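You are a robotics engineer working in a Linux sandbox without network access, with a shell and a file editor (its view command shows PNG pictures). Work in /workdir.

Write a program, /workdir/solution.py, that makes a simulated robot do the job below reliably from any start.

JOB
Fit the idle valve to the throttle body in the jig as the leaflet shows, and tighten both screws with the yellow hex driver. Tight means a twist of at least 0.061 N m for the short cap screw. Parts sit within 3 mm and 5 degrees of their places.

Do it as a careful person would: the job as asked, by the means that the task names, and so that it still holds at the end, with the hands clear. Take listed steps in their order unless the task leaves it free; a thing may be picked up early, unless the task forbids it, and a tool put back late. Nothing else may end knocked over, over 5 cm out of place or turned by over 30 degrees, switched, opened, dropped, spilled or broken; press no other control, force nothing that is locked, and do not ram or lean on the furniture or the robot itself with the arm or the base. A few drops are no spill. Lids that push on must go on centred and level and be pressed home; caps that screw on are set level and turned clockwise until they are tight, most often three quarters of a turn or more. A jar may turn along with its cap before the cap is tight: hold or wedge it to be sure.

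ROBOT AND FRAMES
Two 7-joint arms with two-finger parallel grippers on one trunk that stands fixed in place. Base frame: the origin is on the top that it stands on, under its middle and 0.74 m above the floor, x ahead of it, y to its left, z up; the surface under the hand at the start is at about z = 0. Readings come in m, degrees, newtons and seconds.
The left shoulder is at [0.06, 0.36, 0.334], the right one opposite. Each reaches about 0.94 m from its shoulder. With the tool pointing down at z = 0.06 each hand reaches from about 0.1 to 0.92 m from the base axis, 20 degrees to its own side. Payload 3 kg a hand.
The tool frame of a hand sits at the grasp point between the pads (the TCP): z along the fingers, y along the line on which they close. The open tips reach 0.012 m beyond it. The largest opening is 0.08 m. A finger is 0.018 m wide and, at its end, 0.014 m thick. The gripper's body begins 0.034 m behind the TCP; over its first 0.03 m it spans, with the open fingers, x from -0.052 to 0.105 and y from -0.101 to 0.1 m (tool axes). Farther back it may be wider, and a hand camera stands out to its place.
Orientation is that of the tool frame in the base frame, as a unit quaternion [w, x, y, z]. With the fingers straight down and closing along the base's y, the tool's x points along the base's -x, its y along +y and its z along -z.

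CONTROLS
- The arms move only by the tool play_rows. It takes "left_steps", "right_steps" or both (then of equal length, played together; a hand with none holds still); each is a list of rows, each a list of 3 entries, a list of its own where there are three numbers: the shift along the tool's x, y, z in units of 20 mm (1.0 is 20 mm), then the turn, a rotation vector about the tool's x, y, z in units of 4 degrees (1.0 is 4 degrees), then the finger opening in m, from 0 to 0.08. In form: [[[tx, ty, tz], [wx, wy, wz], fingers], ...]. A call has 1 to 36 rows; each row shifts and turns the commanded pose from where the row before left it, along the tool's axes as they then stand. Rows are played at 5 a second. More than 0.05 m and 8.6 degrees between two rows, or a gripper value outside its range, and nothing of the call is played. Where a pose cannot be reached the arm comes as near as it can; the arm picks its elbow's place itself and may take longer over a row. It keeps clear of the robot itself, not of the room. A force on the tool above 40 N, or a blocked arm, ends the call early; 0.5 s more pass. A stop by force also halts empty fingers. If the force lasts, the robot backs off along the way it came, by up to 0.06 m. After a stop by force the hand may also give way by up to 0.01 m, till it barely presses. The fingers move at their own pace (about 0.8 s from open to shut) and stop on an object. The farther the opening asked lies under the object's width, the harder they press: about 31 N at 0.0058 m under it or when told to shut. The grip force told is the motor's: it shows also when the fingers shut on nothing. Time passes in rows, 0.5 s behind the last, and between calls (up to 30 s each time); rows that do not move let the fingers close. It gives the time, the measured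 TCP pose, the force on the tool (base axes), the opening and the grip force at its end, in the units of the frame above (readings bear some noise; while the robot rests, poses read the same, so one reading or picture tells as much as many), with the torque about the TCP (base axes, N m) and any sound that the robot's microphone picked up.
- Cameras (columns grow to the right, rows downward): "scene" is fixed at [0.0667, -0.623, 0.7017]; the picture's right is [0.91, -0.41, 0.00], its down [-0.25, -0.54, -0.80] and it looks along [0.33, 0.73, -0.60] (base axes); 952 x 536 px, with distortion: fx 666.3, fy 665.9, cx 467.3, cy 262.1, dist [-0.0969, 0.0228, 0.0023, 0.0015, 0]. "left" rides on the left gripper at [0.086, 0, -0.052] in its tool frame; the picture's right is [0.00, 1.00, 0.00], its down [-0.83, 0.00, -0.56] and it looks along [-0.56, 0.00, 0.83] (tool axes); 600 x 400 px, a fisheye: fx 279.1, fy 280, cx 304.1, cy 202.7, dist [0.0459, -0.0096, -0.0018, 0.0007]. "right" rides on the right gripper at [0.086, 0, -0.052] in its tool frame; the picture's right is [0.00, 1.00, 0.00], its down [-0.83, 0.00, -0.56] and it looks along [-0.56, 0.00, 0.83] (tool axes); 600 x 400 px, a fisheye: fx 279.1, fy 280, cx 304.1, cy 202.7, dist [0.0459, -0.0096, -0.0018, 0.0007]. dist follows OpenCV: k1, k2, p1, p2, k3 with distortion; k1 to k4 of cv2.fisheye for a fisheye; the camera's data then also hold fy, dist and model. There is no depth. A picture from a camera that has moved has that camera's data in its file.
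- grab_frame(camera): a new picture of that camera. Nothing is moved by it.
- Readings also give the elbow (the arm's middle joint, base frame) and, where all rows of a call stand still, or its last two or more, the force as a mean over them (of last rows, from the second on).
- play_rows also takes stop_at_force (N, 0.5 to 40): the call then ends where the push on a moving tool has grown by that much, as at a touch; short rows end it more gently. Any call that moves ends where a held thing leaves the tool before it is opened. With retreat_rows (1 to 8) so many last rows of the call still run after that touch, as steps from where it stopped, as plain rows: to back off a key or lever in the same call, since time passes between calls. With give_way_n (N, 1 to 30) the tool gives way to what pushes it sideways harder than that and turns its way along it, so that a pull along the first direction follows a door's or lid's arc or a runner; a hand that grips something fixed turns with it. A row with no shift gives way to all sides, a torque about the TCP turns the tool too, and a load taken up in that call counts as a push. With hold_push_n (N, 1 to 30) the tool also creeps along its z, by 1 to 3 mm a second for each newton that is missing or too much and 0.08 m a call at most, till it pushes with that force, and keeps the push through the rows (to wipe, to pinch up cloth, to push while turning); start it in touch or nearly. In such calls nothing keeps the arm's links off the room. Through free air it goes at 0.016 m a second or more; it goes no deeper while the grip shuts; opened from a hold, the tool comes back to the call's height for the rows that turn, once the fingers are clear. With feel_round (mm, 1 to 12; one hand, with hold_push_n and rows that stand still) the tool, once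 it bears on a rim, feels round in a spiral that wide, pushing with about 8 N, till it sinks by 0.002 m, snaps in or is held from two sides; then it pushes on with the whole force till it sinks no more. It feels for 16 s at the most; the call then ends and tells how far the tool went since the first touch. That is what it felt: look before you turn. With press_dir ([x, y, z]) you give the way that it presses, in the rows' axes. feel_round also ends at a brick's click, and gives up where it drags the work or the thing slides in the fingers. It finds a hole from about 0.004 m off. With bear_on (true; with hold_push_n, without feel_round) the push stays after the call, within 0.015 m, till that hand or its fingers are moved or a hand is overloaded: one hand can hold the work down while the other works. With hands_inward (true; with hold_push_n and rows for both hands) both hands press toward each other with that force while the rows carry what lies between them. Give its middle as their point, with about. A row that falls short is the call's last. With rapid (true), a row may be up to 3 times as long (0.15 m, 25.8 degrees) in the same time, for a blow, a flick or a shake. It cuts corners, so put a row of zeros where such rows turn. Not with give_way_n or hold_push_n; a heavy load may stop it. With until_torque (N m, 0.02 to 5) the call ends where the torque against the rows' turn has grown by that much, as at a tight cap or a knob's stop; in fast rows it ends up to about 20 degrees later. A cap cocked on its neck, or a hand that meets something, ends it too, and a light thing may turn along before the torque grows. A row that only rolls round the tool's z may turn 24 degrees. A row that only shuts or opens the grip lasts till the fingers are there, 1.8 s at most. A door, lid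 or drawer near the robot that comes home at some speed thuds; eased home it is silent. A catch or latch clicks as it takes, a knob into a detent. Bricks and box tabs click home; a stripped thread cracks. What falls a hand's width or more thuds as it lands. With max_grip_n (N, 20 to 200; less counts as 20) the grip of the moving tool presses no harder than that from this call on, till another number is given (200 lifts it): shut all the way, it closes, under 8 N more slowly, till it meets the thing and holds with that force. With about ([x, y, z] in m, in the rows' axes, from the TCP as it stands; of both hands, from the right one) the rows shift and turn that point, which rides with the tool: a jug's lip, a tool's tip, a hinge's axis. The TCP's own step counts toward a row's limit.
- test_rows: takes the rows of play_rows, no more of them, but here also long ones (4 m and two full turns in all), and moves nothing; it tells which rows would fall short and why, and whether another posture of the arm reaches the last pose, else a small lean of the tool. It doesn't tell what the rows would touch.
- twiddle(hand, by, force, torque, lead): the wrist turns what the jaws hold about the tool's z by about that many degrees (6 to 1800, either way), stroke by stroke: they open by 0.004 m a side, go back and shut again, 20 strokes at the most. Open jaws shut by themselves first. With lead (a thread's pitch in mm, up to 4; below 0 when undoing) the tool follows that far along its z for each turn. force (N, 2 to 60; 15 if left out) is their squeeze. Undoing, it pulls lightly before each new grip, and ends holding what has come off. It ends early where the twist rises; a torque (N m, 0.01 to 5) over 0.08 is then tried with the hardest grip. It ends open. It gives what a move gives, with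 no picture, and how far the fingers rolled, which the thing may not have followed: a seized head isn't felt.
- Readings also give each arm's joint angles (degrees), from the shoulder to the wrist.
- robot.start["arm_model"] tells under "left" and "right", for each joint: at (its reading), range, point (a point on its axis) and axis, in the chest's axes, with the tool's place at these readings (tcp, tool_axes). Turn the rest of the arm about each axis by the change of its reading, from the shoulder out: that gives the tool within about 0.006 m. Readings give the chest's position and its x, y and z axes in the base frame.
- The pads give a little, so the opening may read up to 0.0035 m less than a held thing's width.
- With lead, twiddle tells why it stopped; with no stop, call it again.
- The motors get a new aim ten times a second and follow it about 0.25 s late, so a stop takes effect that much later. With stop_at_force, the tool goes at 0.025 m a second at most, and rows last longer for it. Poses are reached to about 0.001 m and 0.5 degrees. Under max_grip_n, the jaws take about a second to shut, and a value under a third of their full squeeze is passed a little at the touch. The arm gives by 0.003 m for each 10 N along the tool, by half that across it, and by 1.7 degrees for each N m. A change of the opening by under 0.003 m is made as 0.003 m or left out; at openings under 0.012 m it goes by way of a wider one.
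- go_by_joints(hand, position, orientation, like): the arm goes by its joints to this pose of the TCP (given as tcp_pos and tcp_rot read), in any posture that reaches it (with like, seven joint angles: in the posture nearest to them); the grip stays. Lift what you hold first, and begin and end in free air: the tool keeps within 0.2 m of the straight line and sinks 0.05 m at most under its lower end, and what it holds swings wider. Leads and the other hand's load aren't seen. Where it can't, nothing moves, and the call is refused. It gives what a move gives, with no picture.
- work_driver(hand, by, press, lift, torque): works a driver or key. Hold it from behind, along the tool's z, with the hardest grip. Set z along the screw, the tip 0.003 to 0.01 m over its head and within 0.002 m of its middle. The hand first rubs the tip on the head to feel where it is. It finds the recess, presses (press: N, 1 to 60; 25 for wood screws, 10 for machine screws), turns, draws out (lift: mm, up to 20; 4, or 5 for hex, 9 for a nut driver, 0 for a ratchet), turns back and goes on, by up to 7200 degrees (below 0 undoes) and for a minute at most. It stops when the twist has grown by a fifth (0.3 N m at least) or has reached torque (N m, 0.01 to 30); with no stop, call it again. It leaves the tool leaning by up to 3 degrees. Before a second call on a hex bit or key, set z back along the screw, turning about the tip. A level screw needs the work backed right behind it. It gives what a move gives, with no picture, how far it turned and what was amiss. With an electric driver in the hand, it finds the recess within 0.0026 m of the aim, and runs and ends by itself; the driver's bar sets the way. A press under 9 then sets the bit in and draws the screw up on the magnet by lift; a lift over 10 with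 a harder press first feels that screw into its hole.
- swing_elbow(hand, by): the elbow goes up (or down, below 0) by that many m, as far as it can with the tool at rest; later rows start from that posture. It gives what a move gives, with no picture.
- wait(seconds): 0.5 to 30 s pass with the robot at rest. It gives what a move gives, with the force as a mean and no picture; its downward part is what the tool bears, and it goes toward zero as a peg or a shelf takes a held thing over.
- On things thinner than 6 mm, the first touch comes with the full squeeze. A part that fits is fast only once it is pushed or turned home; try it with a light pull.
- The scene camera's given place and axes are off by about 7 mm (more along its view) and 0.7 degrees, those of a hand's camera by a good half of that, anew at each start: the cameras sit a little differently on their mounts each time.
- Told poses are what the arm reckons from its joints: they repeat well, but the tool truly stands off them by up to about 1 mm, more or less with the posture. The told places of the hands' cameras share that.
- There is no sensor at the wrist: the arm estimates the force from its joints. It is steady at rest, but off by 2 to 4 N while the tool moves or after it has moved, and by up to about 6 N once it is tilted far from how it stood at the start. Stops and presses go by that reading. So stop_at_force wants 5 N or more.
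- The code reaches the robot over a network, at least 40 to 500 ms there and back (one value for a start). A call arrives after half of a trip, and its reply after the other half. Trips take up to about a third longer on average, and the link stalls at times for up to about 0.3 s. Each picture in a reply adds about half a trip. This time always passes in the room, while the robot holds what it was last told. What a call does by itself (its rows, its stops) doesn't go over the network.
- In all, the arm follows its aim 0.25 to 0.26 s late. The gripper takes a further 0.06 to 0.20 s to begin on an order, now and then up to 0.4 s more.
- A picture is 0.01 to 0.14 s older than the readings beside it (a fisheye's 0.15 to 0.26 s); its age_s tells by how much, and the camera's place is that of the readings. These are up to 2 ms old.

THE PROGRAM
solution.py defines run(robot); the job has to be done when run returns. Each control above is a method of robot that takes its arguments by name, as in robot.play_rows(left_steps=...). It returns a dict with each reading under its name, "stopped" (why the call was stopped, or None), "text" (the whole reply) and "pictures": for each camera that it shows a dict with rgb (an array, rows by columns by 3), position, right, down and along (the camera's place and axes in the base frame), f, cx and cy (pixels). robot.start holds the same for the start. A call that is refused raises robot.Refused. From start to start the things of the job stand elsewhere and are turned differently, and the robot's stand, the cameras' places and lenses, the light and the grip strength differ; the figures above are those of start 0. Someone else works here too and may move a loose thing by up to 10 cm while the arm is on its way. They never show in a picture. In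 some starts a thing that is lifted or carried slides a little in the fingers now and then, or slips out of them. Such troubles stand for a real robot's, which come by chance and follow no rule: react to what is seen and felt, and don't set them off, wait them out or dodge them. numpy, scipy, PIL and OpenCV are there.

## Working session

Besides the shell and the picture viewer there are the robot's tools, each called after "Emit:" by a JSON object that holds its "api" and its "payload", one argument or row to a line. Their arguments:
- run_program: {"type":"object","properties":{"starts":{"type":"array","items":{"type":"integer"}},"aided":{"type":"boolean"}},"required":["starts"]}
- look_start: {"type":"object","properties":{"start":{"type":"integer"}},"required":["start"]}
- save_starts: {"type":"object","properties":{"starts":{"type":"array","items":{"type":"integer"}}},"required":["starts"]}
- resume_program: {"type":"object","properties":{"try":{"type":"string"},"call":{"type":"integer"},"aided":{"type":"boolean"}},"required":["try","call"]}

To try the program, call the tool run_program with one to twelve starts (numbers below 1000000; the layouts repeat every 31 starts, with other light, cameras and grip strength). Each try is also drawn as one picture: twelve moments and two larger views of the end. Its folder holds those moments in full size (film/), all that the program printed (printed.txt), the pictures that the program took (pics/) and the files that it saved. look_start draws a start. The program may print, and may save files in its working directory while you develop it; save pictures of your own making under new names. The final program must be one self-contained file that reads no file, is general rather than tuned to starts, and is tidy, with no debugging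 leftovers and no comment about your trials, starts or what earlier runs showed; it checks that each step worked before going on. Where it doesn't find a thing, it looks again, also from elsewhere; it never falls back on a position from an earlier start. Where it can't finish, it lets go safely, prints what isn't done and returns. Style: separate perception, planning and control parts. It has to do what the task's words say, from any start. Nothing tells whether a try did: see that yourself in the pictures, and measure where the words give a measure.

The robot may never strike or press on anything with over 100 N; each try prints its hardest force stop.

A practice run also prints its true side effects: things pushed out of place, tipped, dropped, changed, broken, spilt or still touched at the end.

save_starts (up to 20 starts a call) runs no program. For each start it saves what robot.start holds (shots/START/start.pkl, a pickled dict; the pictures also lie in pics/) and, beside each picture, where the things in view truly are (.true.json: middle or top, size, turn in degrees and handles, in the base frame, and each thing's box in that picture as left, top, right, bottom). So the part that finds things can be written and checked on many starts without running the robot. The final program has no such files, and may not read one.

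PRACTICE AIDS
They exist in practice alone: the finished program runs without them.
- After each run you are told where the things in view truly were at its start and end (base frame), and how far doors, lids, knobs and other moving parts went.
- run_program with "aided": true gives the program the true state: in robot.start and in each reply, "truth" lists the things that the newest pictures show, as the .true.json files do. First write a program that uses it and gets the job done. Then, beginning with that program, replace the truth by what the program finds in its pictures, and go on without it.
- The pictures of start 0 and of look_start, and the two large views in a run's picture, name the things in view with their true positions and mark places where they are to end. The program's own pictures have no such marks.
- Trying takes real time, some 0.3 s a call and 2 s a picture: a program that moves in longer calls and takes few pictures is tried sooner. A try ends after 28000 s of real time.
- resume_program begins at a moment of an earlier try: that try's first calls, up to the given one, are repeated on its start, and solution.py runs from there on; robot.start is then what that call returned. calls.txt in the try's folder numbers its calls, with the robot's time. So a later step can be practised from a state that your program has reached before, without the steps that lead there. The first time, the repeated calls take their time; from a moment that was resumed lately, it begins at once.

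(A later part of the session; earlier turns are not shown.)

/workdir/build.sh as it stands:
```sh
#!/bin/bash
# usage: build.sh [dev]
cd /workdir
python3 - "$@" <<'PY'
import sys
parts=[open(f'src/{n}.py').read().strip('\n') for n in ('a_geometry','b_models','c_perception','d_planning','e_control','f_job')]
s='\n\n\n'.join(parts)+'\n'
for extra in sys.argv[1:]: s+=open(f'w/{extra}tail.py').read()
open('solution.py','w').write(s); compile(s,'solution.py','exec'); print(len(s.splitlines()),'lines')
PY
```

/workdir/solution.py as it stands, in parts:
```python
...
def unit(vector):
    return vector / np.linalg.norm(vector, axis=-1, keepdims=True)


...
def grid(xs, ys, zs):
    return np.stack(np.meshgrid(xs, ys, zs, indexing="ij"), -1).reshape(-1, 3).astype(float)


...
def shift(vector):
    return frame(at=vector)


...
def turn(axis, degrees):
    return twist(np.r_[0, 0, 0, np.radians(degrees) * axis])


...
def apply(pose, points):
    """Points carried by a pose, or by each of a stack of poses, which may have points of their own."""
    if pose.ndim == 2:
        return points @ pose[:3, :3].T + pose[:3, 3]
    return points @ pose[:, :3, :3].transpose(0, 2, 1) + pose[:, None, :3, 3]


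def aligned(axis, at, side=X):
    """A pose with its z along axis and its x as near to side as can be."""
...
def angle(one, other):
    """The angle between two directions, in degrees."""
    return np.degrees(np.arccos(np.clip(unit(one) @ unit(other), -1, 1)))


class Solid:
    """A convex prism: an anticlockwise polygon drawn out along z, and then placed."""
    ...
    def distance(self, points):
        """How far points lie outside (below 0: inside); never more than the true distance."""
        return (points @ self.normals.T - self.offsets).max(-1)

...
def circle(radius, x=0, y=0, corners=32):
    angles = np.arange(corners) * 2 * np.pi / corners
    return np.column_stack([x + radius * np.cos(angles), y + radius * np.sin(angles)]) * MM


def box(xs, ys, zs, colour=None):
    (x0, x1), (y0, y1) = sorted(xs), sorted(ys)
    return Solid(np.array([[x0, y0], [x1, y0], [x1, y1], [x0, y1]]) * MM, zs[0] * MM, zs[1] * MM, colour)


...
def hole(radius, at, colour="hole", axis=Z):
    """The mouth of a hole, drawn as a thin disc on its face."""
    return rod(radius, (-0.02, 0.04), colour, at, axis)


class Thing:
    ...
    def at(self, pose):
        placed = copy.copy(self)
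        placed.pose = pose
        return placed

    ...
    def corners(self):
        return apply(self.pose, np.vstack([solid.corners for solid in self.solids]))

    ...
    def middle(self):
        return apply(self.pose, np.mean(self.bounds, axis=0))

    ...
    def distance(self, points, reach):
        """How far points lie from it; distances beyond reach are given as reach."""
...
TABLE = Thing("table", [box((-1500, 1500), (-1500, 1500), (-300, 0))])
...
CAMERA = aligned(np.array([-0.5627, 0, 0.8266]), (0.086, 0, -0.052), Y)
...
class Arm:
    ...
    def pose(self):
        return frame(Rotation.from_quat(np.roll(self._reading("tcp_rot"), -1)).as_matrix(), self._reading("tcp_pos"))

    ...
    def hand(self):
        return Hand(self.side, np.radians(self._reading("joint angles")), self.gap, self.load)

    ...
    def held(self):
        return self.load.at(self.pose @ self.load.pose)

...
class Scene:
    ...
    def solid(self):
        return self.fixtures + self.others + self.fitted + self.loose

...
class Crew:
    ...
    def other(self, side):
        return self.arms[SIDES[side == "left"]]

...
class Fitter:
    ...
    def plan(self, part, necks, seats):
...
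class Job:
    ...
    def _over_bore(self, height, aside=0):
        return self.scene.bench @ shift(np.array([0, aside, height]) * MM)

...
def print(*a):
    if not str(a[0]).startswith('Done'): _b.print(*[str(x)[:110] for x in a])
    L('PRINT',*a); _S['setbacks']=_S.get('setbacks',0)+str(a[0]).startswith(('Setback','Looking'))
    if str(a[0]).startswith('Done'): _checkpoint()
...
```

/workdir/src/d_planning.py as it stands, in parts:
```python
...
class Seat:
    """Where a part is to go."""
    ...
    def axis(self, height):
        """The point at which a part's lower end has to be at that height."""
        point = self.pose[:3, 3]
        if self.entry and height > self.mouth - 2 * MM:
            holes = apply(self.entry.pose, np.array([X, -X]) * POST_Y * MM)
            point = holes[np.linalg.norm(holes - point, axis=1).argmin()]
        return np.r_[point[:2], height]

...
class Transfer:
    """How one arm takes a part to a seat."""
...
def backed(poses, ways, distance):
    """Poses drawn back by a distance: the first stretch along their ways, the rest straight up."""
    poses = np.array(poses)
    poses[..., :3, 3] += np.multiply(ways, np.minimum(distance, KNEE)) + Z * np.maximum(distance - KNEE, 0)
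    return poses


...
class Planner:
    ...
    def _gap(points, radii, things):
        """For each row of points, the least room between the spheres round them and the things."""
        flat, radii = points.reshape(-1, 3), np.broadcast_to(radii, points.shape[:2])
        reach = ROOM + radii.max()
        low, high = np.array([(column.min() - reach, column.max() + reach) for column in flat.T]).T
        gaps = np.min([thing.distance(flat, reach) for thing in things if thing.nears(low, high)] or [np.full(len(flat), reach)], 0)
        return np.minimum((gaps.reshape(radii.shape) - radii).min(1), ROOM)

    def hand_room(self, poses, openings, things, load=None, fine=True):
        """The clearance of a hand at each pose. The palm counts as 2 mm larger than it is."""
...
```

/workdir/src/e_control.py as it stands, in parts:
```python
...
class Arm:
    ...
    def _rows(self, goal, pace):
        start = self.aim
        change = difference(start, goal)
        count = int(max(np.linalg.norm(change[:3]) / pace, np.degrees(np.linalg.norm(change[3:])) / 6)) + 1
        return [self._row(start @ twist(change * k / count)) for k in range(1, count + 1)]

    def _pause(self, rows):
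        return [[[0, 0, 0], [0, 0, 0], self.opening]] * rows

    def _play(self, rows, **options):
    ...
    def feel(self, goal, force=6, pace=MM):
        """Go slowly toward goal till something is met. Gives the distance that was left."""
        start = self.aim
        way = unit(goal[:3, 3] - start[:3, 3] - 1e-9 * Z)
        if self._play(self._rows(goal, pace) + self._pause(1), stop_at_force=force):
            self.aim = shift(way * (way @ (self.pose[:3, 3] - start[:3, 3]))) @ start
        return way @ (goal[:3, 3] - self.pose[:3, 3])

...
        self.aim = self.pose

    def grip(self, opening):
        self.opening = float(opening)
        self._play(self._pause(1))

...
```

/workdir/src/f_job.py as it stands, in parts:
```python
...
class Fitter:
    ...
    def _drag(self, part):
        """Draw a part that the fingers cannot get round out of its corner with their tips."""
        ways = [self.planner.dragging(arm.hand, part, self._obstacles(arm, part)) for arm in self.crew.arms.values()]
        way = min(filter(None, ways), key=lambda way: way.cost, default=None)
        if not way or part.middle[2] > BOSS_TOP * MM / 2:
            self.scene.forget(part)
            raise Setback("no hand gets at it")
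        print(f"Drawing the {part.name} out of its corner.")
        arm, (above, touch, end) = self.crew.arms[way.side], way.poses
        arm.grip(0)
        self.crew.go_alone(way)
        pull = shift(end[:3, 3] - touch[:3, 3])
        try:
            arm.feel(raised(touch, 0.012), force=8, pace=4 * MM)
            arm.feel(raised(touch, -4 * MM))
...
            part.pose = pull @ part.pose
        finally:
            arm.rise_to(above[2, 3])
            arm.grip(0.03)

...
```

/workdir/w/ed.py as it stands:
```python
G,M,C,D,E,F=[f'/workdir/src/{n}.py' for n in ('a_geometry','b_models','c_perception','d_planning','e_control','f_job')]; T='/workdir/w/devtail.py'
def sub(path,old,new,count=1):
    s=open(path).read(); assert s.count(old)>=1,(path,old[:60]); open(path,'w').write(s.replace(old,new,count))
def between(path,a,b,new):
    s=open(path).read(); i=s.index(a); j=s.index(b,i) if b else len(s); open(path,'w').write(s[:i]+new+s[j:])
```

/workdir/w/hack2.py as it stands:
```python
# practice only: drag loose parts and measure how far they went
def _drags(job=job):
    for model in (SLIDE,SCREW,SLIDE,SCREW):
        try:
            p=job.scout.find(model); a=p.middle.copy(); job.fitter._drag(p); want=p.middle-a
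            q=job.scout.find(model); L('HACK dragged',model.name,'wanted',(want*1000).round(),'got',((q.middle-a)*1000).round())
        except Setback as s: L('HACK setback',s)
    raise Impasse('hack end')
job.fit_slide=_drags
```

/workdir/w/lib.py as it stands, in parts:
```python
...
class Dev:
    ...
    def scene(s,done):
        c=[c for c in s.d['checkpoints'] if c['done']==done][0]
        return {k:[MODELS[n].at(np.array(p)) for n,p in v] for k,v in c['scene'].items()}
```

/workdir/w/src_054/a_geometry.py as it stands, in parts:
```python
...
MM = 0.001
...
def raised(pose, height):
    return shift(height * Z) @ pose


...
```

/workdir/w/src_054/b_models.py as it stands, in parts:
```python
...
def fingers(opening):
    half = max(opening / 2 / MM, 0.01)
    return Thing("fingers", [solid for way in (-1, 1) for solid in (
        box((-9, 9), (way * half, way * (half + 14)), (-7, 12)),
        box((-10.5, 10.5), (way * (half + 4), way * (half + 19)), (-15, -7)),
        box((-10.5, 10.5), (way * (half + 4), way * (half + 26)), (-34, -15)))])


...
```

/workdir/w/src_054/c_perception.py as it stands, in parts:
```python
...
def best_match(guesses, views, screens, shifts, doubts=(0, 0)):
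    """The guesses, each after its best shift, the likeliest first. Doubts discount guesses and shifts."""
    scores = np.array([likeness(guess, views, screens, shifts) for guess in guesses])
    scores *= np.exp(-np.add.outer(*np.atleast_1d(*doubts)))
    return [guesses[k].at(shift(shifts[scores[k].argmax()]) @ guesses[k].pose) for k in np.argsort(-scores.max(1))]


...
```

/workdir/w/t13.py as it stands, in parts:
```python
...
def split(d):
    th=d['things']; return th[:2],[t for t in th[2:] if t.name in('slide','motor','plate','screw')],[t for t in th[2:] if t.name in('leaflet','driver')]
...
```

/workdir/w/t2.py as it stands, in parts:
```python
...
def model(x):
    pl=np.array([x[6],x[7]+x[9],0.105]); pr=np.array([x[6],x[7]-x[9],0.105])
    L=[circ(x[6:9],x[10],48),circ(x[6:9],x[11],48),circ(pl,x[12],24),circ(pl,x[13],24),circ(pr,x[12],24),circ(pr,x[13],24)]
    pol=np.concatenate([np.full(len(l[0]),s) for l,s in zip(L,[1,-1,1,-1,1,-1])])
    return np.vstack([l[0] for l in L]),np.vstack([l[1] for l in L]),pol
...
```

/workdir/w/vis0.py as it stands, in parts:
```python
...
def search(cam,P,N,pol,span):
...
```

Emit:
{"api": "resume_program", "payload": {
  "try": "047_start43",
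  "call": 48
}}

```text
start 43: the program ran to its end; ended at 268 s after 85 calls; force stops 0; side effects: none; picture: runs/056_start43/film.png
truly, at the start (base frame, m): valve slide middle [0.191, -0.138, 0.012], turned 8.0 degrees; stepper motor middle [0.389, -0.325, 0.03], turned 11.0 degrees; retaining plate middle [0.29, -0.025, 0.016], turned -90.0 degrees; short cap screw middle [0.33, -0.528, 0.003], turned -164.0 degrees; short cap screw middle [0.245, -0.259, 0.003], turned 136.0 degrees; small hex driver middle [0.4, -0.485, 0.08], turned -90.0 degrees; idle valve leaflet middle [0.598, -0.146, 0.133], turned -73.0 degrees
truly, at the end (base frame, m): valve slide middle [0.188, -0.138, 0.012], turned 7.0 degrees; stepper motor middle [0.389, -0.325, 0.03], turned 11.0 degrees; retaining plate middle [0.29, -0.025, 0.016], turned -90.0 degrees; short cap screw middle [0.33, -0.528, 0.003], turned -164.0 degrees; short cap screw middle [0.242, -0.254, 0.004], turned 107.0 degrees; small hex driver middle [0.4, -0.485, 0.08], turned -90.0 degrees
Drawing the slide out of its corner.
Drawing the screw out of its corner.
Drawing the slide out of its corner.
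Giving up: hack end. Not done: fitting the slide, fitting the motor, fitting the plate, putting in the screws,
steps 1 calls 133 pics 12 t 268 real 166
```

```bash
cd /workdir && grep -E "HACK|feel|PRINT|inspect|STOP" runs/056_start43/log.txt | cut -c1-190 | head -50
```

```text
[c48 t0 r44] PRINT Done: finding the jig.
[c52 t88 r51] inspect slide [-168.88   86.85    0.17] ax[ 0.4  0.3 57.3] x4 6s
[c52 t88 r54] PRINT Drawing the slide out of its corner.
[c61 t114 r67]   feel left 0.2  tcp [-168.22   94.02   49.64] ax[  0.1   9.9 -56.4] x90 err[0.56 0.3  0.21] F[ 0.6  0.  -0.7] gap 0.0
[c62 t118 r69]   feel left 5.0 STOPPED tcp [-168.22   93.72   38.44] ax[  0.1   9.9 -56.4] x90 err[ 0.56  0.01 -0.  ] F[ 0.3  0.2 -1.2] gap 0.0
[c63 t122 r71]   feel left -0.7  tcp [-138.12   93.39   37.04] ax[  0.1   9.9 -56.4] x90 err[ 0.66 -0.3  -0.18] F[-0.4  0.2 -1.2] gap 0.0
[c75 t142 r85] inspect slide [-167.88   84.99    0.24] ax[ 0.8  0.5 57.3] x2 11s
[c75 t142 r85] HACK dragged slide wanted [30.  0.  0.] got [ 1. -2.  0.]
[c79 t150 r92] inspect screw [-123.67  -38.69    2.84] ax[52.6 22.1  5. ] x113 7s
[c79 t150 r93] PRINT Drawing the screw out of its corner.
[c89 t175 r105]   feel left -0.3  tcp [-106.81  -29.33   33.84] ax[  7.6   6.3 -56.4] x40 err[-0.21  0.   -0.3 ] F[ 0.2 -1.6 -1.4] gap 0.0
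[c90 t180 r107]   feel left 3.7 STOPPED tcp [-106.31  -30.53   21.84] ax[  7.6   6.3 -56.4] x40 err[ 0.3  -1.19  0.  ] F[ 1.  -1.7 -0.5] gap 0.0
[c91 t184 r110]   feel left 1.0  tcp [-91.49  -4.54  20.34] ax[  7.6   6.3 -56.4] x40 err[ 0.09 -1.23 -0.28] F[-0.4 -1.4 -1. ] gap 0.0
[c103 t203 r124] inspect screw [-127.64  -31.93    2.71] ax[55.4 13.5  5.5] x104 12s
[c103 t203 r124] HACK dragged screw wanted [15. 26.  0.] got [-3.  5. -0.]
[c107 t210 r131] inspect slide [-167.91   85.38    0.16] ax[ 0.3  0.3 57.3] x2 7s
[c107 t210 r134] PRINT Drawing the slide out of its corner.
[c116 t235 r145]   feel left 0.4  tcp [-166.52   92.31   49.84] ax[  0.    9.8 -56.4] x90 err[1.3  0.07 0.42] F[ 0.1 -0.2  0.2] gap 0.0
[c117 t239 r147]   feel left 4.7 STOPPED tcp [-167.12   92.11   38.14] ax[  0.    9.8 -56.4] x90 err[ 0.7  -0.12  0.  ] F[-0.4  0.1 -0.2] gap 0.0
[c118 t243 r150]   feel left -0.3  tcp [-137.52   92.69   37.04] ax[  0.    9.8 -56.4] x90 err[0.3  0.47 0.12] F[ 1.2  0.5 -1. ] gap 0.0
[c130 t261 r162] inspect slide [-171.45   86.49    0.23] ax[ 0.9  0.1 57.3] x-0 11s
[c130 t261 r162] HACK dragged slide wanted [30.  0.  0.] got [-3.  1.  0.]
[c130 t261 r162] PRINT Giving up: hack end. Not done: fitting the slide, fitting the motor, fitting the plate, putting in the screws, tightening the screws, putting the driver back.
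```

```bash
cd /workdir && python3 - <<'PY'
exec(open('w/ed.py').read())
sub(E,'''    def grip(self, opening):''','''    def wipe(self, goal, force):
        """Go toward goal while bearing on what is under the fingers."""
        self._play(self._pause(4) + self._rows(goal, 2 * MM), hold_push_n=force)
        self.aim = self.pose

    def grip(self, opening):''')
sub(F,"arm.feel(pull @ raised(arm.aim, -1.2 * MM), force=15, pace=2 * MM)","arm.wipe(pull @ arm.aim, force=5)")
PY
sed -i 's/(SLIDE,SCREW,SLIDE)/(SLIDE,SCREW,SLIDE,SCREW)/' w/hack2.py; python3 w/mkresume.py 047_start43 1 48 '' w/hack2.py && ./build.sh dev resume
```

```text
resume at call 48
2609 lines
```

Emit:
{"api": "resume_program", "payload": {
  "try": "047_start43",
  "call": 48
}}

```text
start 43: the program ran to its end; ended at 338 s after 118 calls; force stops 0; side effects: none; picture: runs/057_start43/film.png
truly, at the start (base frame, m): valve slide middle [0.191, -0.138, 0.012], turned 8.0 degrees; stepper motor middle [0.389, -0.325, 0.03], turned 11.0 degrees; retaining plate middle [0.29, -0.025, 0.016], turned -90.0 degrees; short cap screw middle [0.33, -0.528, 0.003], turned -164.0 degrees; short cap screw middle [0.245, -0.259, 0.003], turned 136.0 degrees; small hex driver middle [0.4, -0.485, 0.08], turned -90.0 degrees; idle valve leaflet middle [0.598, -0.146, 0.133], turned -73.0 degrees
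truly, at the end (base frame, m): valve slide middle [0.25, -0.138, 0.012], turned 8.0 degrees; stepper motor middle [0.389, -0.325, 0.03], turned 11.0 degrees; retaining plate middle [0.29, -0.025, 0.016], turned -90.0 degrees; short cap screw middle [0.33, -0.528, 0.003], turned -164.0 degrees; short cap screw middle [0.24, -0.246, 0.004], turned 88.0 degrees; small hex driver middle [0.4, -0.485, 0.08], turned -90.0 degrees
Drawing the slide out of its corner.
Drawing the screw out of its corner.
Drawing the slide out of its corner.
Drawing the screw out of its corner.
Giving up: hack end. Not done: fitting the slide, fitting the motor, fitting the plate, putting in the screws,
steps 1 calls 166 pics 16 t 338 real 231
```

```bash
cd /workdir && grep -E "HACK|PRINT|inspect|STOP " runs/057_start43/log.txt | cut -c1-150 | head -30
```

```text
[c48 t0 r45] PRINT Done: finding the jig.
[c52 t88 r52] inspect slide [-168.82   86.68    0.23] ax[ 0.3  0.6 57.3] x-0 8s
[c52 t88 r56] PRINT Drawing the slide out of its corner.
[c75 t142 r91] inspect slide [-139.57   87.15    0.44] ax[ 0.7  0.4 57.3] x-2 13s
[c75 t142 r91] HACK dragged slide wanted [30.  0.  0.] got [29.  0.  0.]
[c80 t151 r99] inspect screw [-123.46  -38.77    2.65] ax[52.3 22.7  5.7] x114 8s
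[c80 t151 r100] PRINT Drawing the screw out of its corner.
[c106 t207 r137] inspect screw [-122.33   -8.03    2.57] ax[ 48.6 -29.6   6.8] x59 15s
[c106 t207 r137] HACK dragged screw wanted [15. 26.  0.] got [ 0. 21.  0.]
[c110 t214 r144] inspect slide [-139.96   87.25    0.19] ax[ 0.5  0.4 57.3] x-3 8s
[c110 t214 r147] PRINT Drawing the slide out of its corner.
[c132 t265 r183] inspect slide [-109.87   86.78    0.18] ax[ 0.6  0.  57.3] x0 12s
[c132 t265 r183] HACK dragged slide wanted [30.  0.  0.] got [30. -1. -0.]
[c138 t275 r192] inspect screw [-121.63   -7.87    2.57] ax[ 48.3 -30.1   6.7] x58 10s
[c138 t275 r194] PRINT Drawing the screw out of its corner.
[c163 t331 r228] inspect screw [-127.72  -16.49    2.58] ax[ 47.8 -31.    6.1] x57 14s
[c163 t331 r228] HACK dragged screw wanted [15. 26.  0.] got [-6. -9. -0.]
[c163 t331 r228] PRINT Giving up: hack end. Not done: fitting the slide, fitting the motor, fitting the plate, putting in the screws, tightening the s
```

```bash
cd /workdir; ./build.sh && python3 - <<'PY'
import ast,re,collections
s=open('solution.py').read(); t=ast.parse(s)
words=collections.Counter(re.findall(r'[A-Za-z_]\w*',s))
names=set()
for n in ast.walk(t):
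    if isinstance(n,(ast.FunctionDef,ast.ClassDef)): names.add(n.name)
    if isinstance(n,ast.Name) and isinstance(n.ctx,ast.Store): names.add(n.id)
    if isinstance(n,ast.Attribute) and isinstance(n.ctx,ast.Store): names.add(n.attr)
    if isinstance(n,ast.arg): names.add(n.arg)
    if isinstance(n,ast.alias): names.add((n.asname or n.name).split('.')[0])
print('once:',[n for n in names if words[n]<2])
L=s.splitlines(); print(collections.Counter(len(l)//10*10 for l in L if len(l)>110))
print([i+1 for i,l in enumerate(L) if len(l)>125])
print([l for l in L if re.search(r'\b(trial|run \d|start \d|debug|TODO|earlier)\b',l,re.I)])
PY
cat src/a_geometry.py | head -120
```

```text
2473 lines
once: []
Counter({110: 92, 120: 30, 130: 5})
[322, 795, 812, 863, 1151, 1197, 1290, 1864, 2077, 2128, 2218, 2335, 2423]
['        """Leave out the edges that an earlier view from the same place shows too."""']
"""Fit the idle valve to the throttle body in the jig and tighten both screws.

The order is the leaflet's: slide, stepper motor, retaining plate, two screws, hex driver.

Parts of the program: geometry, models, perception, planning, control, and the job itself.
Lengths are in metres (shapes are drawn in millimetres); poses are 4 x 4 matrices.
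"""
import contextlib
import copy
import functools
import itertools
from dataclasses import dataclass, replace

import cv2
import numpy as np
from scipy.ndimage import map_coordinates
from scipy.spatial.transform import Rotation

# ======================================================================================
# Geometry
# ======================================================================================

MM = 0.001
X, Y, Z = np.eye(3)


def unit(vector):
    return vector / np.linalg.norm(vector, axis=-1, keepdims=True)


def heading(degrees):
    """The level unit vector that lies so many degrees to the left of x."""
    return np.array([np.cos(np.radians(degrees)), np.sin(np.radians(degrees)), 0.0])


def grid(xs, ys, zs):
    return np.stack(np.meshgrid(xs, ys, zs, indexing="ij"), -1).reshape(-1, 3).astype(float)


def frame(axes=np.eye(3), at=(0, 0, 0)):
    pose = np.eye(4)
    pose[:3, :3], pose[:3, 3] = axes, at
    return pose


def shift(vector):
    return frame(at=vector)


def raised(pose, height):
    return shift(height * Z) @ pose


def turn(axis, degrees):
    return twist(np.r_[0, 0, 0, np.radians(degrees) * axis])


def twist(change):
    """The pose made of a shift and a rotation vector, six numbers in all."""
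    return frame(cv2.Rodrigues(np.asarray(change[3:], float))[0], change[:3])


def difference(start, end):
    """The six numbers for which start @ twist(numbers) is end."""
    step = inverse(start) @ end
    return np.r_[step[:3, 3], Rotation.from_matrix(step[:3, :3]).as_rotvec()]


def inverse(pose):
    return frame(pose[:3, :3].T, -pose[:3, :3].T @ pose[:3, 3])


def apply(pose, points):
    """Points carried by a pose, or by each of a stack of poses, which may have points of their own."""
    if pose.ndim == 2:
        return points @ pose[:3, :3].T + pose[:3, 3]
    return points @ pose[:, :3, :3].transpose(0, 2, 1) + pose[:, None, :3, 3]


def aligned(axis, at, side=X):
    """A pose with its z along axis and its x as near to side as can be."""
    axis = unit(axis)
    if abs(axis @ unit(side)) > 0.99:
        side = np.roll(axis, 1) * [1, -1, 1]
    across = unit(np.cross(axis, side))
    return frame(np.column_stack([np.cross(across, axis), across, axis]), at)


def apart(one, other):
    """The distance between the origins of two poses."""
    return np.linalg.norm(one[:3, 3] - other[:3, 3])


def angle(one, other):
    """The angle between two directions, in degrees."""
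    return np.degrees(np.arccos(np.clip(unit(one) @ unit(other), -1, 1)))


class Solid:
    """A convex prism: an anticlockwise polygon drawn out along z, and then placed."""

    def __init__(self, polygon, low, high, colour=None, pose=np.eye(4)):
        self.polygon, self.low, self.high = np.asarray(polygon, float), low, high
        self.colour, self.pose = colour, pose
        self.sides = np.roll(self.polygon, -1, 0) - self.polygon
        self.outward = unit(np.column_stack([self.sides[:, 1], -self.sides[:, 0], 0 * self.sides[:, 0]]))
        self.corners = apply(pose, np.vstack([self._level(self.polygon, low), self._level(self.polygon, high)]))
        self.normals = np.vstack([self.outward, -Z, Z]) @ pose[:3, :3].T
        self.offsets = (self.corners @ self.normals.T).max(0)
        self.bounds = self.corners.min(0), self.corners.max(0)

    @staticmethod
    def _level(points, height):
        return np.column_stack([points, np.full(len(points), height)])

    def _rim(self, spacing):
        """Evenly spread points round the polygon, and the side that each lies on."""
        lengths = np.linalg.norm(self.sides, axis=1)
        ends = np.cumsum(lengths)
        count = max(8, int(ends[-1] / spacing))
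```

```bash
cd /workdir && awk 'length>120 {print FILENAME":"FNR": "$0}' src/*.py | sed 's/src\///'
```

```text
a_geometry.py:296:         self.table = np.min([thing.distance(cells, self.REACH) for thing in things if thing.nears(cells[0], cells[-1])], 0)
a_geometry.py:300:         return map_coordinates(self.table, (points - self.low).T / self.CELL, order=1, cval=self.REACH).clip(None, reach)
b_models.py:17: SCREW = Thing("screw", [rod(2.45, (0, 15.8), "steel"), rod(4.1, (15.8, 20.8), "any"), hole(2.3, (0, 0, 20.8), "any")], 1.2 * MM)
b_models.py:96: MAST = Thing("mast", [rod(51, (0, 48), corners=16), rod(44, (48, 87), corners=12), box((-102, 73), (-30, 30), (86, 110)),
b_models.py:125:     return Solid(circle(radius / MM, corners=12), -0.7 * radius, length + 0.7 * radius, None, aligned(end - start, start))
c_perception.py:138:             corners = [solid.corners[4:] for solid in thing.solids if solid.colour == "metal" and len(solid.polygon) == 4]
c_perception.py:299:     return part.at(shift(np.r_[part.middle[:2], heights.min()]) @ tips[heights.argmin()] @ shift(-part.middle) @ part.pose)
c_perception.py:337:     if any(other.distance(core, 1).min() < 0.3 * MM or (other.name != "leaflet" and other.hides(core[2:3], core[2] + Z)[0])
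c_perception.py:363:         guesses = best_match(guesses, views, screens, grid(*[steps[np.abs(steps) < 0.35 * reach]] * 2, [0]))[:4] if guesses else []
c_perception.py:371:     return max(((merit(thing, views, screens), thing) for thing in guesses), key=lambda guess: guess[0], default=(0, None))
c_perception.py:380:     if score < 0.75 and min(thing.distance(spot[None], 1)[0] for thing in fixtures) < 0.7 * np.ptp(model.bounds, axis=0).max():
c_perception.py:431:         swung = [held.at(pivot @ turn(Y, np.degrees(swing * 1.5 * MM / lever)) @ inverse(pivot) @ held.pose) for swing in swings]
c_perception.py:450:     part = best_match([part.at(part.pose @ turn(Z, spin)) for spin in spins], views, fixtures + fitted + screens, shifts,
d_planning.py:136:     """The tool's pose at which its camera, at eye, sees target so many degrees above and beside the picture's middle."""
d_planning.py:169:         return np.linalg.norm(miss) < 2.2 * MM and angle(part.pose[:3, 2], Z) < 8 and (part.name != "plate" or turned < 5)
d_planning.py:264:     lack = (3 * np.exp(0.8 - bite.clip(-3)) + (settings[:, 1] / 60) ** 2 + (settings[:, 3] / 90) ** 2 + np.abs(settings[:, 5]) / 30
d_planning.py:310:         gaps = np.min([thing.distance(flat, reach) for thing in things if thing.nears(low, high)] or [np.full(len(flat), reach)], 0)
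d_planning.py:324:         """The clearance of an arm. Only the other arm gets near its shoulder, and only its forearm near its pedestal."""
d_planning.py:395:             things += [self.chains[hand.side].body(postures[0]), PALM.at(pose), fingers(round(hand.opening, 3)).at(pose)]
d_planning.py:403:         for rise, least, ample in ((0, 0.2, 0.3), (2, 0.7, 2.5), (6, 1, 6), (14, 1, 12), (26, 1.5, 20), (42, 1.5, 20), (70, 2, 20)):
d_planning.py:406:                 room = self.hand_room(backed(ends, ways, heights.clip(None, rise * MM))[alive], openings[alive], things) / MM
d_planning.py:439:                 best = Transfer(grip, openings[pick.index], (width - neck.slack * MM, width + 1.5 * MM), pick, seats, cost)
d_planning.py:443:         """Pinches that get at a part in a tight corner: for the ways of holding the hand, the best that trying finds."""
d_planning.py:490:         """How shut fingers can bear on a part and draw it to where there is more room: the poses above, on and past it."""
d_planning.py:493:         rooms = sum(self._gap(shell + share * pulls[:, None], 0, [thing for thing in things if thing is not TABLE]) / share
f_job.py:86:             spots += [(spot, []) for spot in grid((0.17, 0.42), self.scene.bench[1, 3] + np.arange(-0.5, 0.6, 0.2), [0.005])
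f_job.py:134:             if all(np.linalg.norm(part.middle - thing.middle) > 8 * MM for thing in scene.loose + [lead for _, lead in kept]):
f_job.py:238:         costs += 4 * (sights @ unit(apply(there, CAMERA[:3, 3]) - target)) ** 2 + 1.5 * (1 - np.abs(sights @ there[:3, 1]))
f_job.py:347:             plans = [self.planner.rescue(arm.hand, part, picks, self.scene.bench, self._obstacles(arm, part)) for arm in arms]
f_job.py:398:         if arm.feel(backed(end, plan.way, 0.012), force=8, pace=4 * MM) > 5 * MM or arm.feel(end, force=8, pace=2 * MM) > 1.8 * MM:
f_job.py:488:         return [replace(self.stand, pose=pose, spins=range(1)), replace(self.stand, pose=pose, spins=range(-20, 21, 10), cost=9),
f_job.py:605:         """Turn on a little and ease off, over and over. The torque reading drifts, so it has to follow that twice running."""
f_job.py:693:             seats = [Seat(self._over_bore(97.5, post), PLATE_TOP, PLATE_TOP, entry=plate, sink=5 * MM) for post in self.posts]
```

```bash
cd /workdir && python3 - <<'PY'
exec(open('w/ed.py').read())
import ast
before=[ast.dump(ast.parse(open(p).read())) for p in (G,M,C,D,E,F)]
def wrap(path,marker,at,indent):
    """break the line that holds marker just before 'at'"""
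    L=open(path).read().split('\n'); k=[i for i,l in enumerate(L) if marker in l and len(l)>120]; assert len(k)==1,(marker,k); k=k[0]
    j=L[k].rindex(at); L[k:k+1]=[L[k][:j].rstrip(),' '*indent+L[k][j:].lstrip()]; open(path,'w').write('\n'.join(L))
wrap(G,'self.table = np.min','for thing in things',29)
wrap(G,'return map_coordinates','order=1',31)
wrap(M,'SCREW = Thing','hole(2.3',24)
wrap(M,'MAST = Thing','box((-102',22)
wrap(M,'return Solid(circle(radius / MM','aligned(end',17)
wrap(C,'corners = [solid.corners[4:]','if solid.colour',23)
wrap(C,'return part.at(shift(np.r_[part.middle[:2], heights','@ shift(-part.middle)',19)
wrap(C,'if any(other.distance(core','or (other.name',11)
wrap(C,'guesses = best_match(guesses, views','grid(*',29)
wrap(C,'return max(((merit','key=lambda',15)
wrap(C,'swung = [held.at','for swing in swings',17)
wrap(C,'part = best_match([part.at(part.pose @ turn(Z, spin))','fixtures + fitted',22)
wrap(D,'lack = (3 * np.exp','+ np.abs(settings[:, 5])',12)
wrap(D,'gaps = np.min([thing.distance(flat','or [np.full',22)
wrap(D,'things += [self.chains[hand.side].body','fingers(round',23)
wrap(D,'for rise, least, ample','(26, 1.5',35)
wrap(D,'room = self.hand_room(backed(ends','openings[alive]',38)
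wrap(D,'best = Transfer(grip, openings','pick, seats',32)
wrap(F,'spots += [(spot, [])','for spot in grid',22)
wrap(F,'if all(np.linalg.norm(part.middle - thing.middle) > 8','for thing in scene.loose',19)
wrap(F,'plans = [self.planner.rescue','for arm in arms',21)
wrap(F,'return [replace(self.stand, pose=pose, spins=range(1))','replace(self.stand, pose=pose, spins=range(-20',16)
wrap(F,'seats = [Seat(self._over_bore(97.5','for post in',21)
assert before==[ast.dump(ast.parse(open(p).read())) for p in (G,M,C,D,E,F)]
sub(C,"    if score < 0.75 and min(thing.distance(spot[None], 1)[0] for thing in fixtures) < 0.7 * np.ptp(model.bounds, axis=0).max():",
"    room = min(thing.distance(spot[None], 1)[0] for thing in fixtures)\n    if score < 0.75 and room < 0.7 * np.ptp(model.bounds, axis=0).max():")
sub(D,"The tool's pose at which its camera, at eye, sees target so many degrees above and beside the picture's middle.","The tool's pose at which its camera, at eye, sees target so many degrees above and beside its axis.")
sub(D,'''        return np.linalg.norm(miss) < 2.2 * MM and angle(part.pose[:3, 2], Z) < 8 and (part.name != "plate" or turned < 5)''',
'''        square = part.name != "plate" or turned < 5
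        return np.linalg.norm(miss) < 2.2 * MM and angle(part.pose[:3, 2], Z) < 8 and square''')
sub(D,"The clearance of an arm. Only the other arm gets near its shoulder, and only its forearm near its pedestal.","An arm's clearance. Only the other arm gets near its shoulder, and only its forearm near its pedestal.")
sub(D,"Pinches that get at a part in a tight corner: for the ways of holding the hand, the best that trying finds.","Pinches that get at a part in a tight corner: for each way of holding the hand, the best of many.")
sub(D,"How shut fingers can bear on a part and draw it to where there is more room: the poses above, on and past it.","How shut fingers can draw a part to where there is more room: the poses above, on and past it; or None.")
sub(D,'''        rooms = sum(self._gap(shell + share * pulls[:, None], 0, [thing for thing in things if thing is not TABLE]) / share
                    for share in (0.2, 0.6, 1))''','''        standing = [thing for thing in things if thing is not TABLE]
        rooms = sum(self._gap(shell + share * pulls[:, None], 0, standing) / share for share in (0.2, 0.6, 1))''')
sub(F,'''        costs += 4 * (sights @ unit(apply(there, CAMERA[:3, 3]) - target)) ** 2 + 1.5 * (1 - np.abs(sights @ there[:3, 1]))''',
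'''        own_sight = unit(apply(there, CAMERA[:3, 3]) - target)
        costs += 4 * (sights @ own_sight) ** 2 + 1.5 * (1 - np.abs(sights @ there[:3, 1]))''')
sub(F,'''        if arm.feel(backed(end, plan.way, 0.012), force=8, pace=4 * MM) > 5 * MM or arm.feel(end, force=8, pace=2 * MM) > 1.8 * MM:''',
'''        if (arm.feel(backed(end, plan.way, 0.012), force=8, pace=4 * MM) > 5 * MM
                or arm.feel(end, force=8, pace=2 * MM) > 1.8 * MM):''')
sub(F,"Turn on a little and ease off, over and over. The torque reading drifts, so it has to follow that twice running.","Turn on a little and ease off, in turns. The torque reading drifts, so it has to follow twice running.")
PY
awk 'length>120 {print FILENAME":"FNR": "$0}' src/*.py; grep -n -A3 "room = min(thing.distance(spot" src/c_perception.py | cut -c1-130; sed -n '/^def identify/,/^def hole_seen/p' src/c_perception.py | grep -c "room"; grep -n -B1 -A3 "lack = (3" src/d_planning.py; ./build.sh; cp solution.py w/final_058.py
```

```text
385:    room = min(thing.distance(spot[None], 1)[0] for thing in fixtures)
386-    if score < 0.75 and room < 0.7 * np.ptp(model.bounds, axis=0).max():
387-        other_score, other = examine(model, spot, views, fixtures, screens, askew=True)
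388-        if 0.9 * other_score > score and sum(agreement([view], other, screens) > 0.25 for view in views) > 1:
2
264-    askew = np.abs(axes[:, :, 1] @ part.pose[:3, 2])
265:    lack = (3 * np.exp(0.8 - bite.clip(-3)) + (settings[:, 1] / 60) ** 2 + (settings[:, 3] / 90) ** 2
266-            + np.abs(settings[:, 5]) / 30
267-            + np.sin(2 * np.arccos(askew.clip(0, 1))) + np.ptp(extents, axis=0) / 0.025)
268-    return poses, ways, openings, lack + 1000 * (openings - WIDE_OPEN).clip(0) + (np.abs(settings[:, 3]) - 75).clip(0)
2500 lines
```

```bash
cd /workdir && python3 - <<'PY'
exec(open('w/ed.py').read())
sub(D,'''            + np.abs(settings[:, 5]) / 30
            + np.sin(2 * np.arccos(askew.clip(0, 1))) + np''','''            + np.abs(settings[:, 5]) / 30 + np.sin(2 * np.arccos(askew.clip(0, 1))) + np''')
PY
./build.sh; cp solution.py w/final_058.py; cp -r src w/src_058; tail -4 solution.py
```

```text
2499 lines


def run(robot):
    Job(robot).run()
```

Emit:
{"api": "run_program", "payload": {
  "starts": [53,54,58,60,77,92,86,107]
}}

```text
start 53: the program ran to its end; ended at 1248 s after 572 calls; force stops 1, the hardest at 49 N; side effects: none; picture: runs/058_start53/film.png
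truly, at the start (base frame, m): valve slide middle [0.464, 0.081, 0.012], turned 45.0 degrees; stepper motor middle [0.239, 0.003, 0.03], turned 129.0 degrees; retaining plate middle [0.29, 0.125, 0.016], turned -90.0 degrees; short cap screw middle [0.412, 0.043, 0.003], turned 70.0 degrees; short cap screw middle [0.268, -0.169, 0.003], turned 59.0 degrees; idle valve leaflet middle [0.641, -0.173, 0.133], turned -101.0 degrees; small hex driver middle [0.4, -0.335, 0.08], turned -90.0 degrees
truly, at the end (base frame, m): stepper motor middle [0.36, -0.075, 0.117], turned -97.0 degrees; retaining plate middle [0.36, -0.074, 0.107], turned -90.0 degrees
Done: finding the jig.
Done: fitting the slide.
Looking for the motor again.
Done: fitting the motor.
Done: fitting the plate.
Moving the screw to the open table first.
Setback with the screw: stopped in row 1 (left hand): the force on the tool passed its limit at 49 N (the readings are from after the stop); the commanded pose is now the measured one
Moving the screw to the open table first.
Done: putting in the screws.
Done: tightening the screws.
Done: putting the driver back.

start 54: the program ran to its end; ended at 1143 s after 465 calls; force stops 0; side effects: none; picture: runs/058_start54/film.png
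truly, at the start (base frame, m): valve slide middle [0.287, 0.087, 0.012], turned -49.0 degrees; stepper motor middle [0.461, 0.142, 0.03], turned 156.0 degrees; retaining plate middle [0.29, 0.025, 0.016], turned -90.0 degrees; short cap screw middle [0.263, -0.059, 0.003], turned 79.0 degrees; short cap screw middle [0.26, -0.16, 0.003], turned -86.0 degrees; idle valve leaflet middle [0.553, -0.233, 0.133], turned -86.0 degrees; small hex driver middle [0.4, -0.435, 0.08], turned -90.0 degrees
truly, at the end (base frame, m): stepper motor middle [0.36, -0.175, 0.117], turned 128.0 degrees; retaining plate middle [0.36, -0.175, 0.107], turned -90.0 degrees; small hex driver middle [0.401, -0.436, 0.08], turned -90.0 degrees
Done: finding the jig.
Done: fitting the slide.
Done: fitting the motor.
Done: fitting the plate.
Done: putting in the screws.
Done: tightening the screws.
Done: putting the driver back.

start 58: the program ran to its end; ended at 829 s after 394 calls; force stops 0; side effects: idle screw2 is still touched; picture: runs/058_start58/film.png
truly, at the start (base frame, m): valve slide middle [0.272, 0.068, 0.012], turned 54.0 degrees; stepper motor middle [0.404, -0.178, 0.03], turned -130.0 degrees; retaining plate middle [0.29, 0.125, 0.016], turned -90.0 degrees; short cap screw middle [0.204, -0.016, 0.003], turned 59.0 degrees; short cap screw middle [0.404, -0.254, 0.003], turned 74.0 degrees; small hex driver middle [0.4, -0.335, 0.08], turned -90.0 degrees; idle valve leaflet middle [0.65, -0.107, 0.133], turned -98.0 degrees
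truly, at the end (base frame, m): stepper motor middle [0.36, -0.075, 0.117], turned 8.0 degrees; retaining plate middle [0.359, -0.075, 0.107], turned -94.0 degrees; short cap screw middle [0.36, -0.051, 0.108], turned 72.0 degrees; short cap screw middle [0.239, -0.701, 0.356], turned 128.0 degrees
Done: finding the jig.
Done: fitting the slide.
Looking for the motor again.
Done: fitting the motor.
Done: fitting the plate.
Moving the screw to the open table first.
Looking for the screw again.
Moving the screw to the open table first.
Setback with the screw: the hand does not get to the seat
Setback in putting it down: the hand does not get to the seat
Setback in putting it down: the hand does not get to the seat
Setback in putting it down: the hand does not get to the seat
Setback in putting it down: the hand does not get to the seat
Setback in putting it down: the hand does not get to the seat
Giving up: what is held could not be put down. Not done: putting in the screws, tightening the screws, putting the driver back.

start 60: the program ran to its end; ended at 1412 s after 616 calls; force stops 0; side effects: none; picture: runs/058_start60/film.png
truly, at the start (base frame, m): valve slide middle [0.376, 0.092, 0.012], turned -117.0 degrees; stepper motor middle [0.444, -0.175, 0.03], turned 92.0 degrees; retaining plate middle [0.29, -0.025, 0.016], turned -90.0 degrees; short cap screw middle [0.398, -0.113, 0.003], turned 109.0 degrees; short cap screw middle [0.275, -0.147, 0.003], turned 161.0 degrees; small hex driver middle [0.4, -0.485, 0.08], turned -90.0 degrees; idle valve leaflet middle [0.638, -0.26, 0.133], turned -97.0 degrees
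truly, at the end (base frame, m): stepper motor middle [0.36, -0.224, 0.117], turned 60.0 degrees; retaining plate middle [0.36, -0.225, 0.107], turned -91.0 degrees; small hex driver middle [0.4, -0.485, 0.08], turned -90.0 degrees
Done: finding the jig.
Done: fitting the slide.
Done: fitting the motor.
Done: fitting the plate.
Moving the screw to the open table first.
Moving the screw to the open table first.
Done: putting in the screws.
Done: tightening the screws.
Done: putting the driver back.

start 77: the program ran to its end; ended at 2593 s after 1323 calls; force stops 0; side effects: idle screw2 on the floor; picture: runs/058_start77/film.png
truly, at the start (base frame, m): valve slide middle [0.238, -0.077, 0.012], turned -144.0 degrees; stepper motor middle [0.285, -0.2, 0.03], turned -28.0 degrees; retaining plate middle [0.29, 0.075, 0.016], turned -90.0 degrees; short cap screw middle [0.28, -0.122, 0.003], turned -136.0 degrees; short cap screw middle [0.388, -0.309, 0.003], turned 161.0 degrees; small hex driver middle [0.4, -0.385, 0.08], turned -90.0 degrees; idle valve leaflet middle [0.641, -0.109, 0.133], turned -94.0 degrees
truly, at the end (base frame, m): stepper motor middle [0.36, -0.125, 0.117], turned 13.0 degrees; retaining plate middle [0.36, -0.125, 0.107], turned -89.0 degrees; short cap screw middle [0.36, -0.101, 0.108], turned 88.0 degrees; small hex driver middle [0.4, -0.385, 0.08], turned -90.0 degrees
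Done: finding the jig.
Done: fitting the slide.
Done: fitting the motor.
Setback with the plate: it slipped out of the fingers
Looking for the plate again.
Moving the plate to the open table first.
Setback with the plate: it slipped out of the fingers
Looking for the plate again.
Done: fitting the plate.
The plate is not home in its seat.
Moving the screw to the open table first.
Setback with the screw: it slipped out of the fingers
Looking for the screw again.
Setback with the screw: no hand gets at it
Moving the screw to the open table first.
Setback with the screw: the right hand fell short of its aim
Moving the screw to the open table first.
Setback with the screw: it slipped out of the fingers
Looking for the screw again.
Looking for the screw again.
Setback with the screw: the screw was not found
Looking for the screw again.
Setback with the screw: the screw was not found
Looking for the screw again.
Setback with the screw: the screw was not found
Looking for the screw again.
Setback with the screw: the screw was not found
Looking for the screw again.
Setback with the screw: the screw was not found
Looking for the screw again.
Setback with the screw: the screw was not found
Looking for the screw again.
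Giving up: the screw was not found. Not done: putting in the screws, tightening the screws, putting the driver back.

start 92: the program ran to its end; ended at 1524 s after 731 calls; force stops 0; side effects: none; picture: runs/058_start92/film.png
truly, at the start (base frame, m): valve slide middle [0.223, -0.028, 0.012], turned -151.0 degrees; stepper motor middle [0.441, -0.332, 0.013], turned -39.0 degrees; retaining plate middle [0.29, 0.025, 0.016], turned -90.0 degrees; short cap screw middle [0.238, -0.261, 0.003], turned -164.0 degrees; short cap screw middle [0.255, -0.184, 0.003], turned -120.0 degrees; small hex driver middle [0.4, -0.435, 0.08], turned -90.0 degrees; idle valve leaflet middle [0.567, -0.192, 0.133], turned -92.0 degrees
truly, at the end (base frame, m): stepper motor middle [0.36, -0.175, 0.117], turned -39.0 degrees; retaining plate middle [0.36, -0.175, 0.107], turned -91.0 degrees; short cap screw middle [0.36, -0.151, 0.104], turned 30.0 degrees; small hex driver middle [0.399, -0.435, 0.08], turned -89.0 degrees
Done: finding the jig.
Done: fitting the slide.
Moving the motor to the open table first.
Setback with the motor: it slipped out of the fingers
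Looking for the motor again.
Moving the motor to the open table first.
Setback with the motor: it slipped out of the fingers
Looking for the motor again.
Done: fitting the motor.
Done: fitting the plate.
Moving the screw to the open table first.
Moving the screw to the open table first.
Done: putting in the screws.
Done: tightening the screws.
Done: putting the driver back.

start 86: the program ran to its end; ended at 1320 s after 648 calls; force stops 0; side effects: none; picture: runs/058_start86/film.png
truly, at the start (base frame, m): valve slide middle [0.387, 0.21, 0.012], turned -88.0 degrees; stepper motor middle [0.161, -0.121, 0.03], turned -131.0 degrees; retaining plate middle [0.245, 0.074, 0.016], turned -91.0 degrees; short cap screw middle [0.353, -0.076, 0.015], turned -180.0 degrees; short cap screw middle [0.109, -0.161, 0.003], turned -43.0 degrees; small hex driver middle [0.35, -0.385, 0.08], turned -90.0 degrees; idle valve leaflet middle [0.509, -0.049, 0.133], turned -88.0 degrees
truly, at the end (base frame, m): stepper motor middle [0.31, -0.125, 0.117], turned -129.0 degrees; retaining plate middle [0.31, -0.124, 0.107], turned -91.0 degrees; short cap screw middle [0.31, -0.149, 0.104], turned 77.0 degrees; short cap screw middle [0.31, -0.101, 0.104], turned -67.0 degrees; small hex driver middle [0.351, -0.384, 0.08], turned -89.0 degrees
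Done: finding the jig.
Done: fitting the slide.
Done: fitting the motor.
Done: fitting the plate.
Setback with the screw: the right hand fell short of its aim
Setback with the screw: the right hand fell short of its aim
Moving the screw to the open table first.
Moving the screw to the open table first.
Done: putting in the screws.
Done: tightening the screws.
Done: putting the driver back.

start 107: the program ran to its end; ended at 1161 s after 550 calls; force stops 0; side effects: none; picture: runs/058_start107/film.png
truly, at the start (base frame, m): valve slide middle [0.204, 0.179, 0.012], turned -97.0 degrees; stepper motor middle [0.436, 0.093, 0.03], turned 83.0 degrees; retaining plate middle [0.29, 0.225, 0.016], turned -90.0 degrees; short cap screw middle [0.289, -0.245, 0.003], turned -80.0 degrees; short cap screw middle [0.354, -0.152, 0.003], turned -73.0 degrees; small hex driver middle [0.4, -0.235, 0.08], turned -90.0 degrees; idle valve leaflet middle [0.603, -0.022, 0.133], turned -93.0 degrees
truly, at the end (base frame, m): stepper motor middle [0.36, 0.025, 0.117], turned 80.0 degrees; retaining plate middle [0.361, 0.025, 0.107], turned -90.0 degrees; short cap screw middle [0.36, 0.049, 0.104], turned 34.0 degrees
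Done: finding the jig.
Done: fitting the slide.
Done: fitting the motor.
Done: fitting the plate.
Moving the screw to the open table first.
Done: putting in the screws.
Done: tightening the screws.
Done: putting the driver back.
```

```bash
cd /workdir; ls runs/058_start58 | head; tail -32 runs/058_start58/calls.txt | cut -c1-200; ls runs/058_start58/pics | tail -8
```

```text
calls.txt
film
film.png
pics
printed.txt
solution.py
363 750.4 s go_by_joints
364 750.6 s grab_frame
365 755.4 s go_by_joints
366 755.6 s grab_frame
367 758.0 s go_by_joints
368 760.2 s go_by_joints
369 760.4 s grab_frame
370 771.1 s go_by_joints
371 771.3 s grab_frame
372 775.1 s go_by_joints
373 775.4 s grab_frame
374 791.2 s play_rows
375 796.1 s go_by_joints
376 797.4 s go_by_joints
377 801.3 s play_rows
378 801.5 s grab_frame
379 802.9 s play_rows
380 805.0 s play_rows
381 807.3 s play_rows
382 809.5 s play_rows
383 811.0 s play_rows
384 812.1 s play_rows
385 814.3 s play_rows
386 815.8 s play_rows
387 816.9 s play_rows
388 818.0 s play_rows
389 819.5 s play_rows
390 821.3 s play_rows
391 823.2 s play_rows
392 825.2 s go_by_joints
393 827.1 s go_by_joints
394 829.0 s go_by_joints
415_right.json
415_right.png
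417_right.json
417_right.png
419_right.json
419_right.png
425_right.json
425_right.png
```

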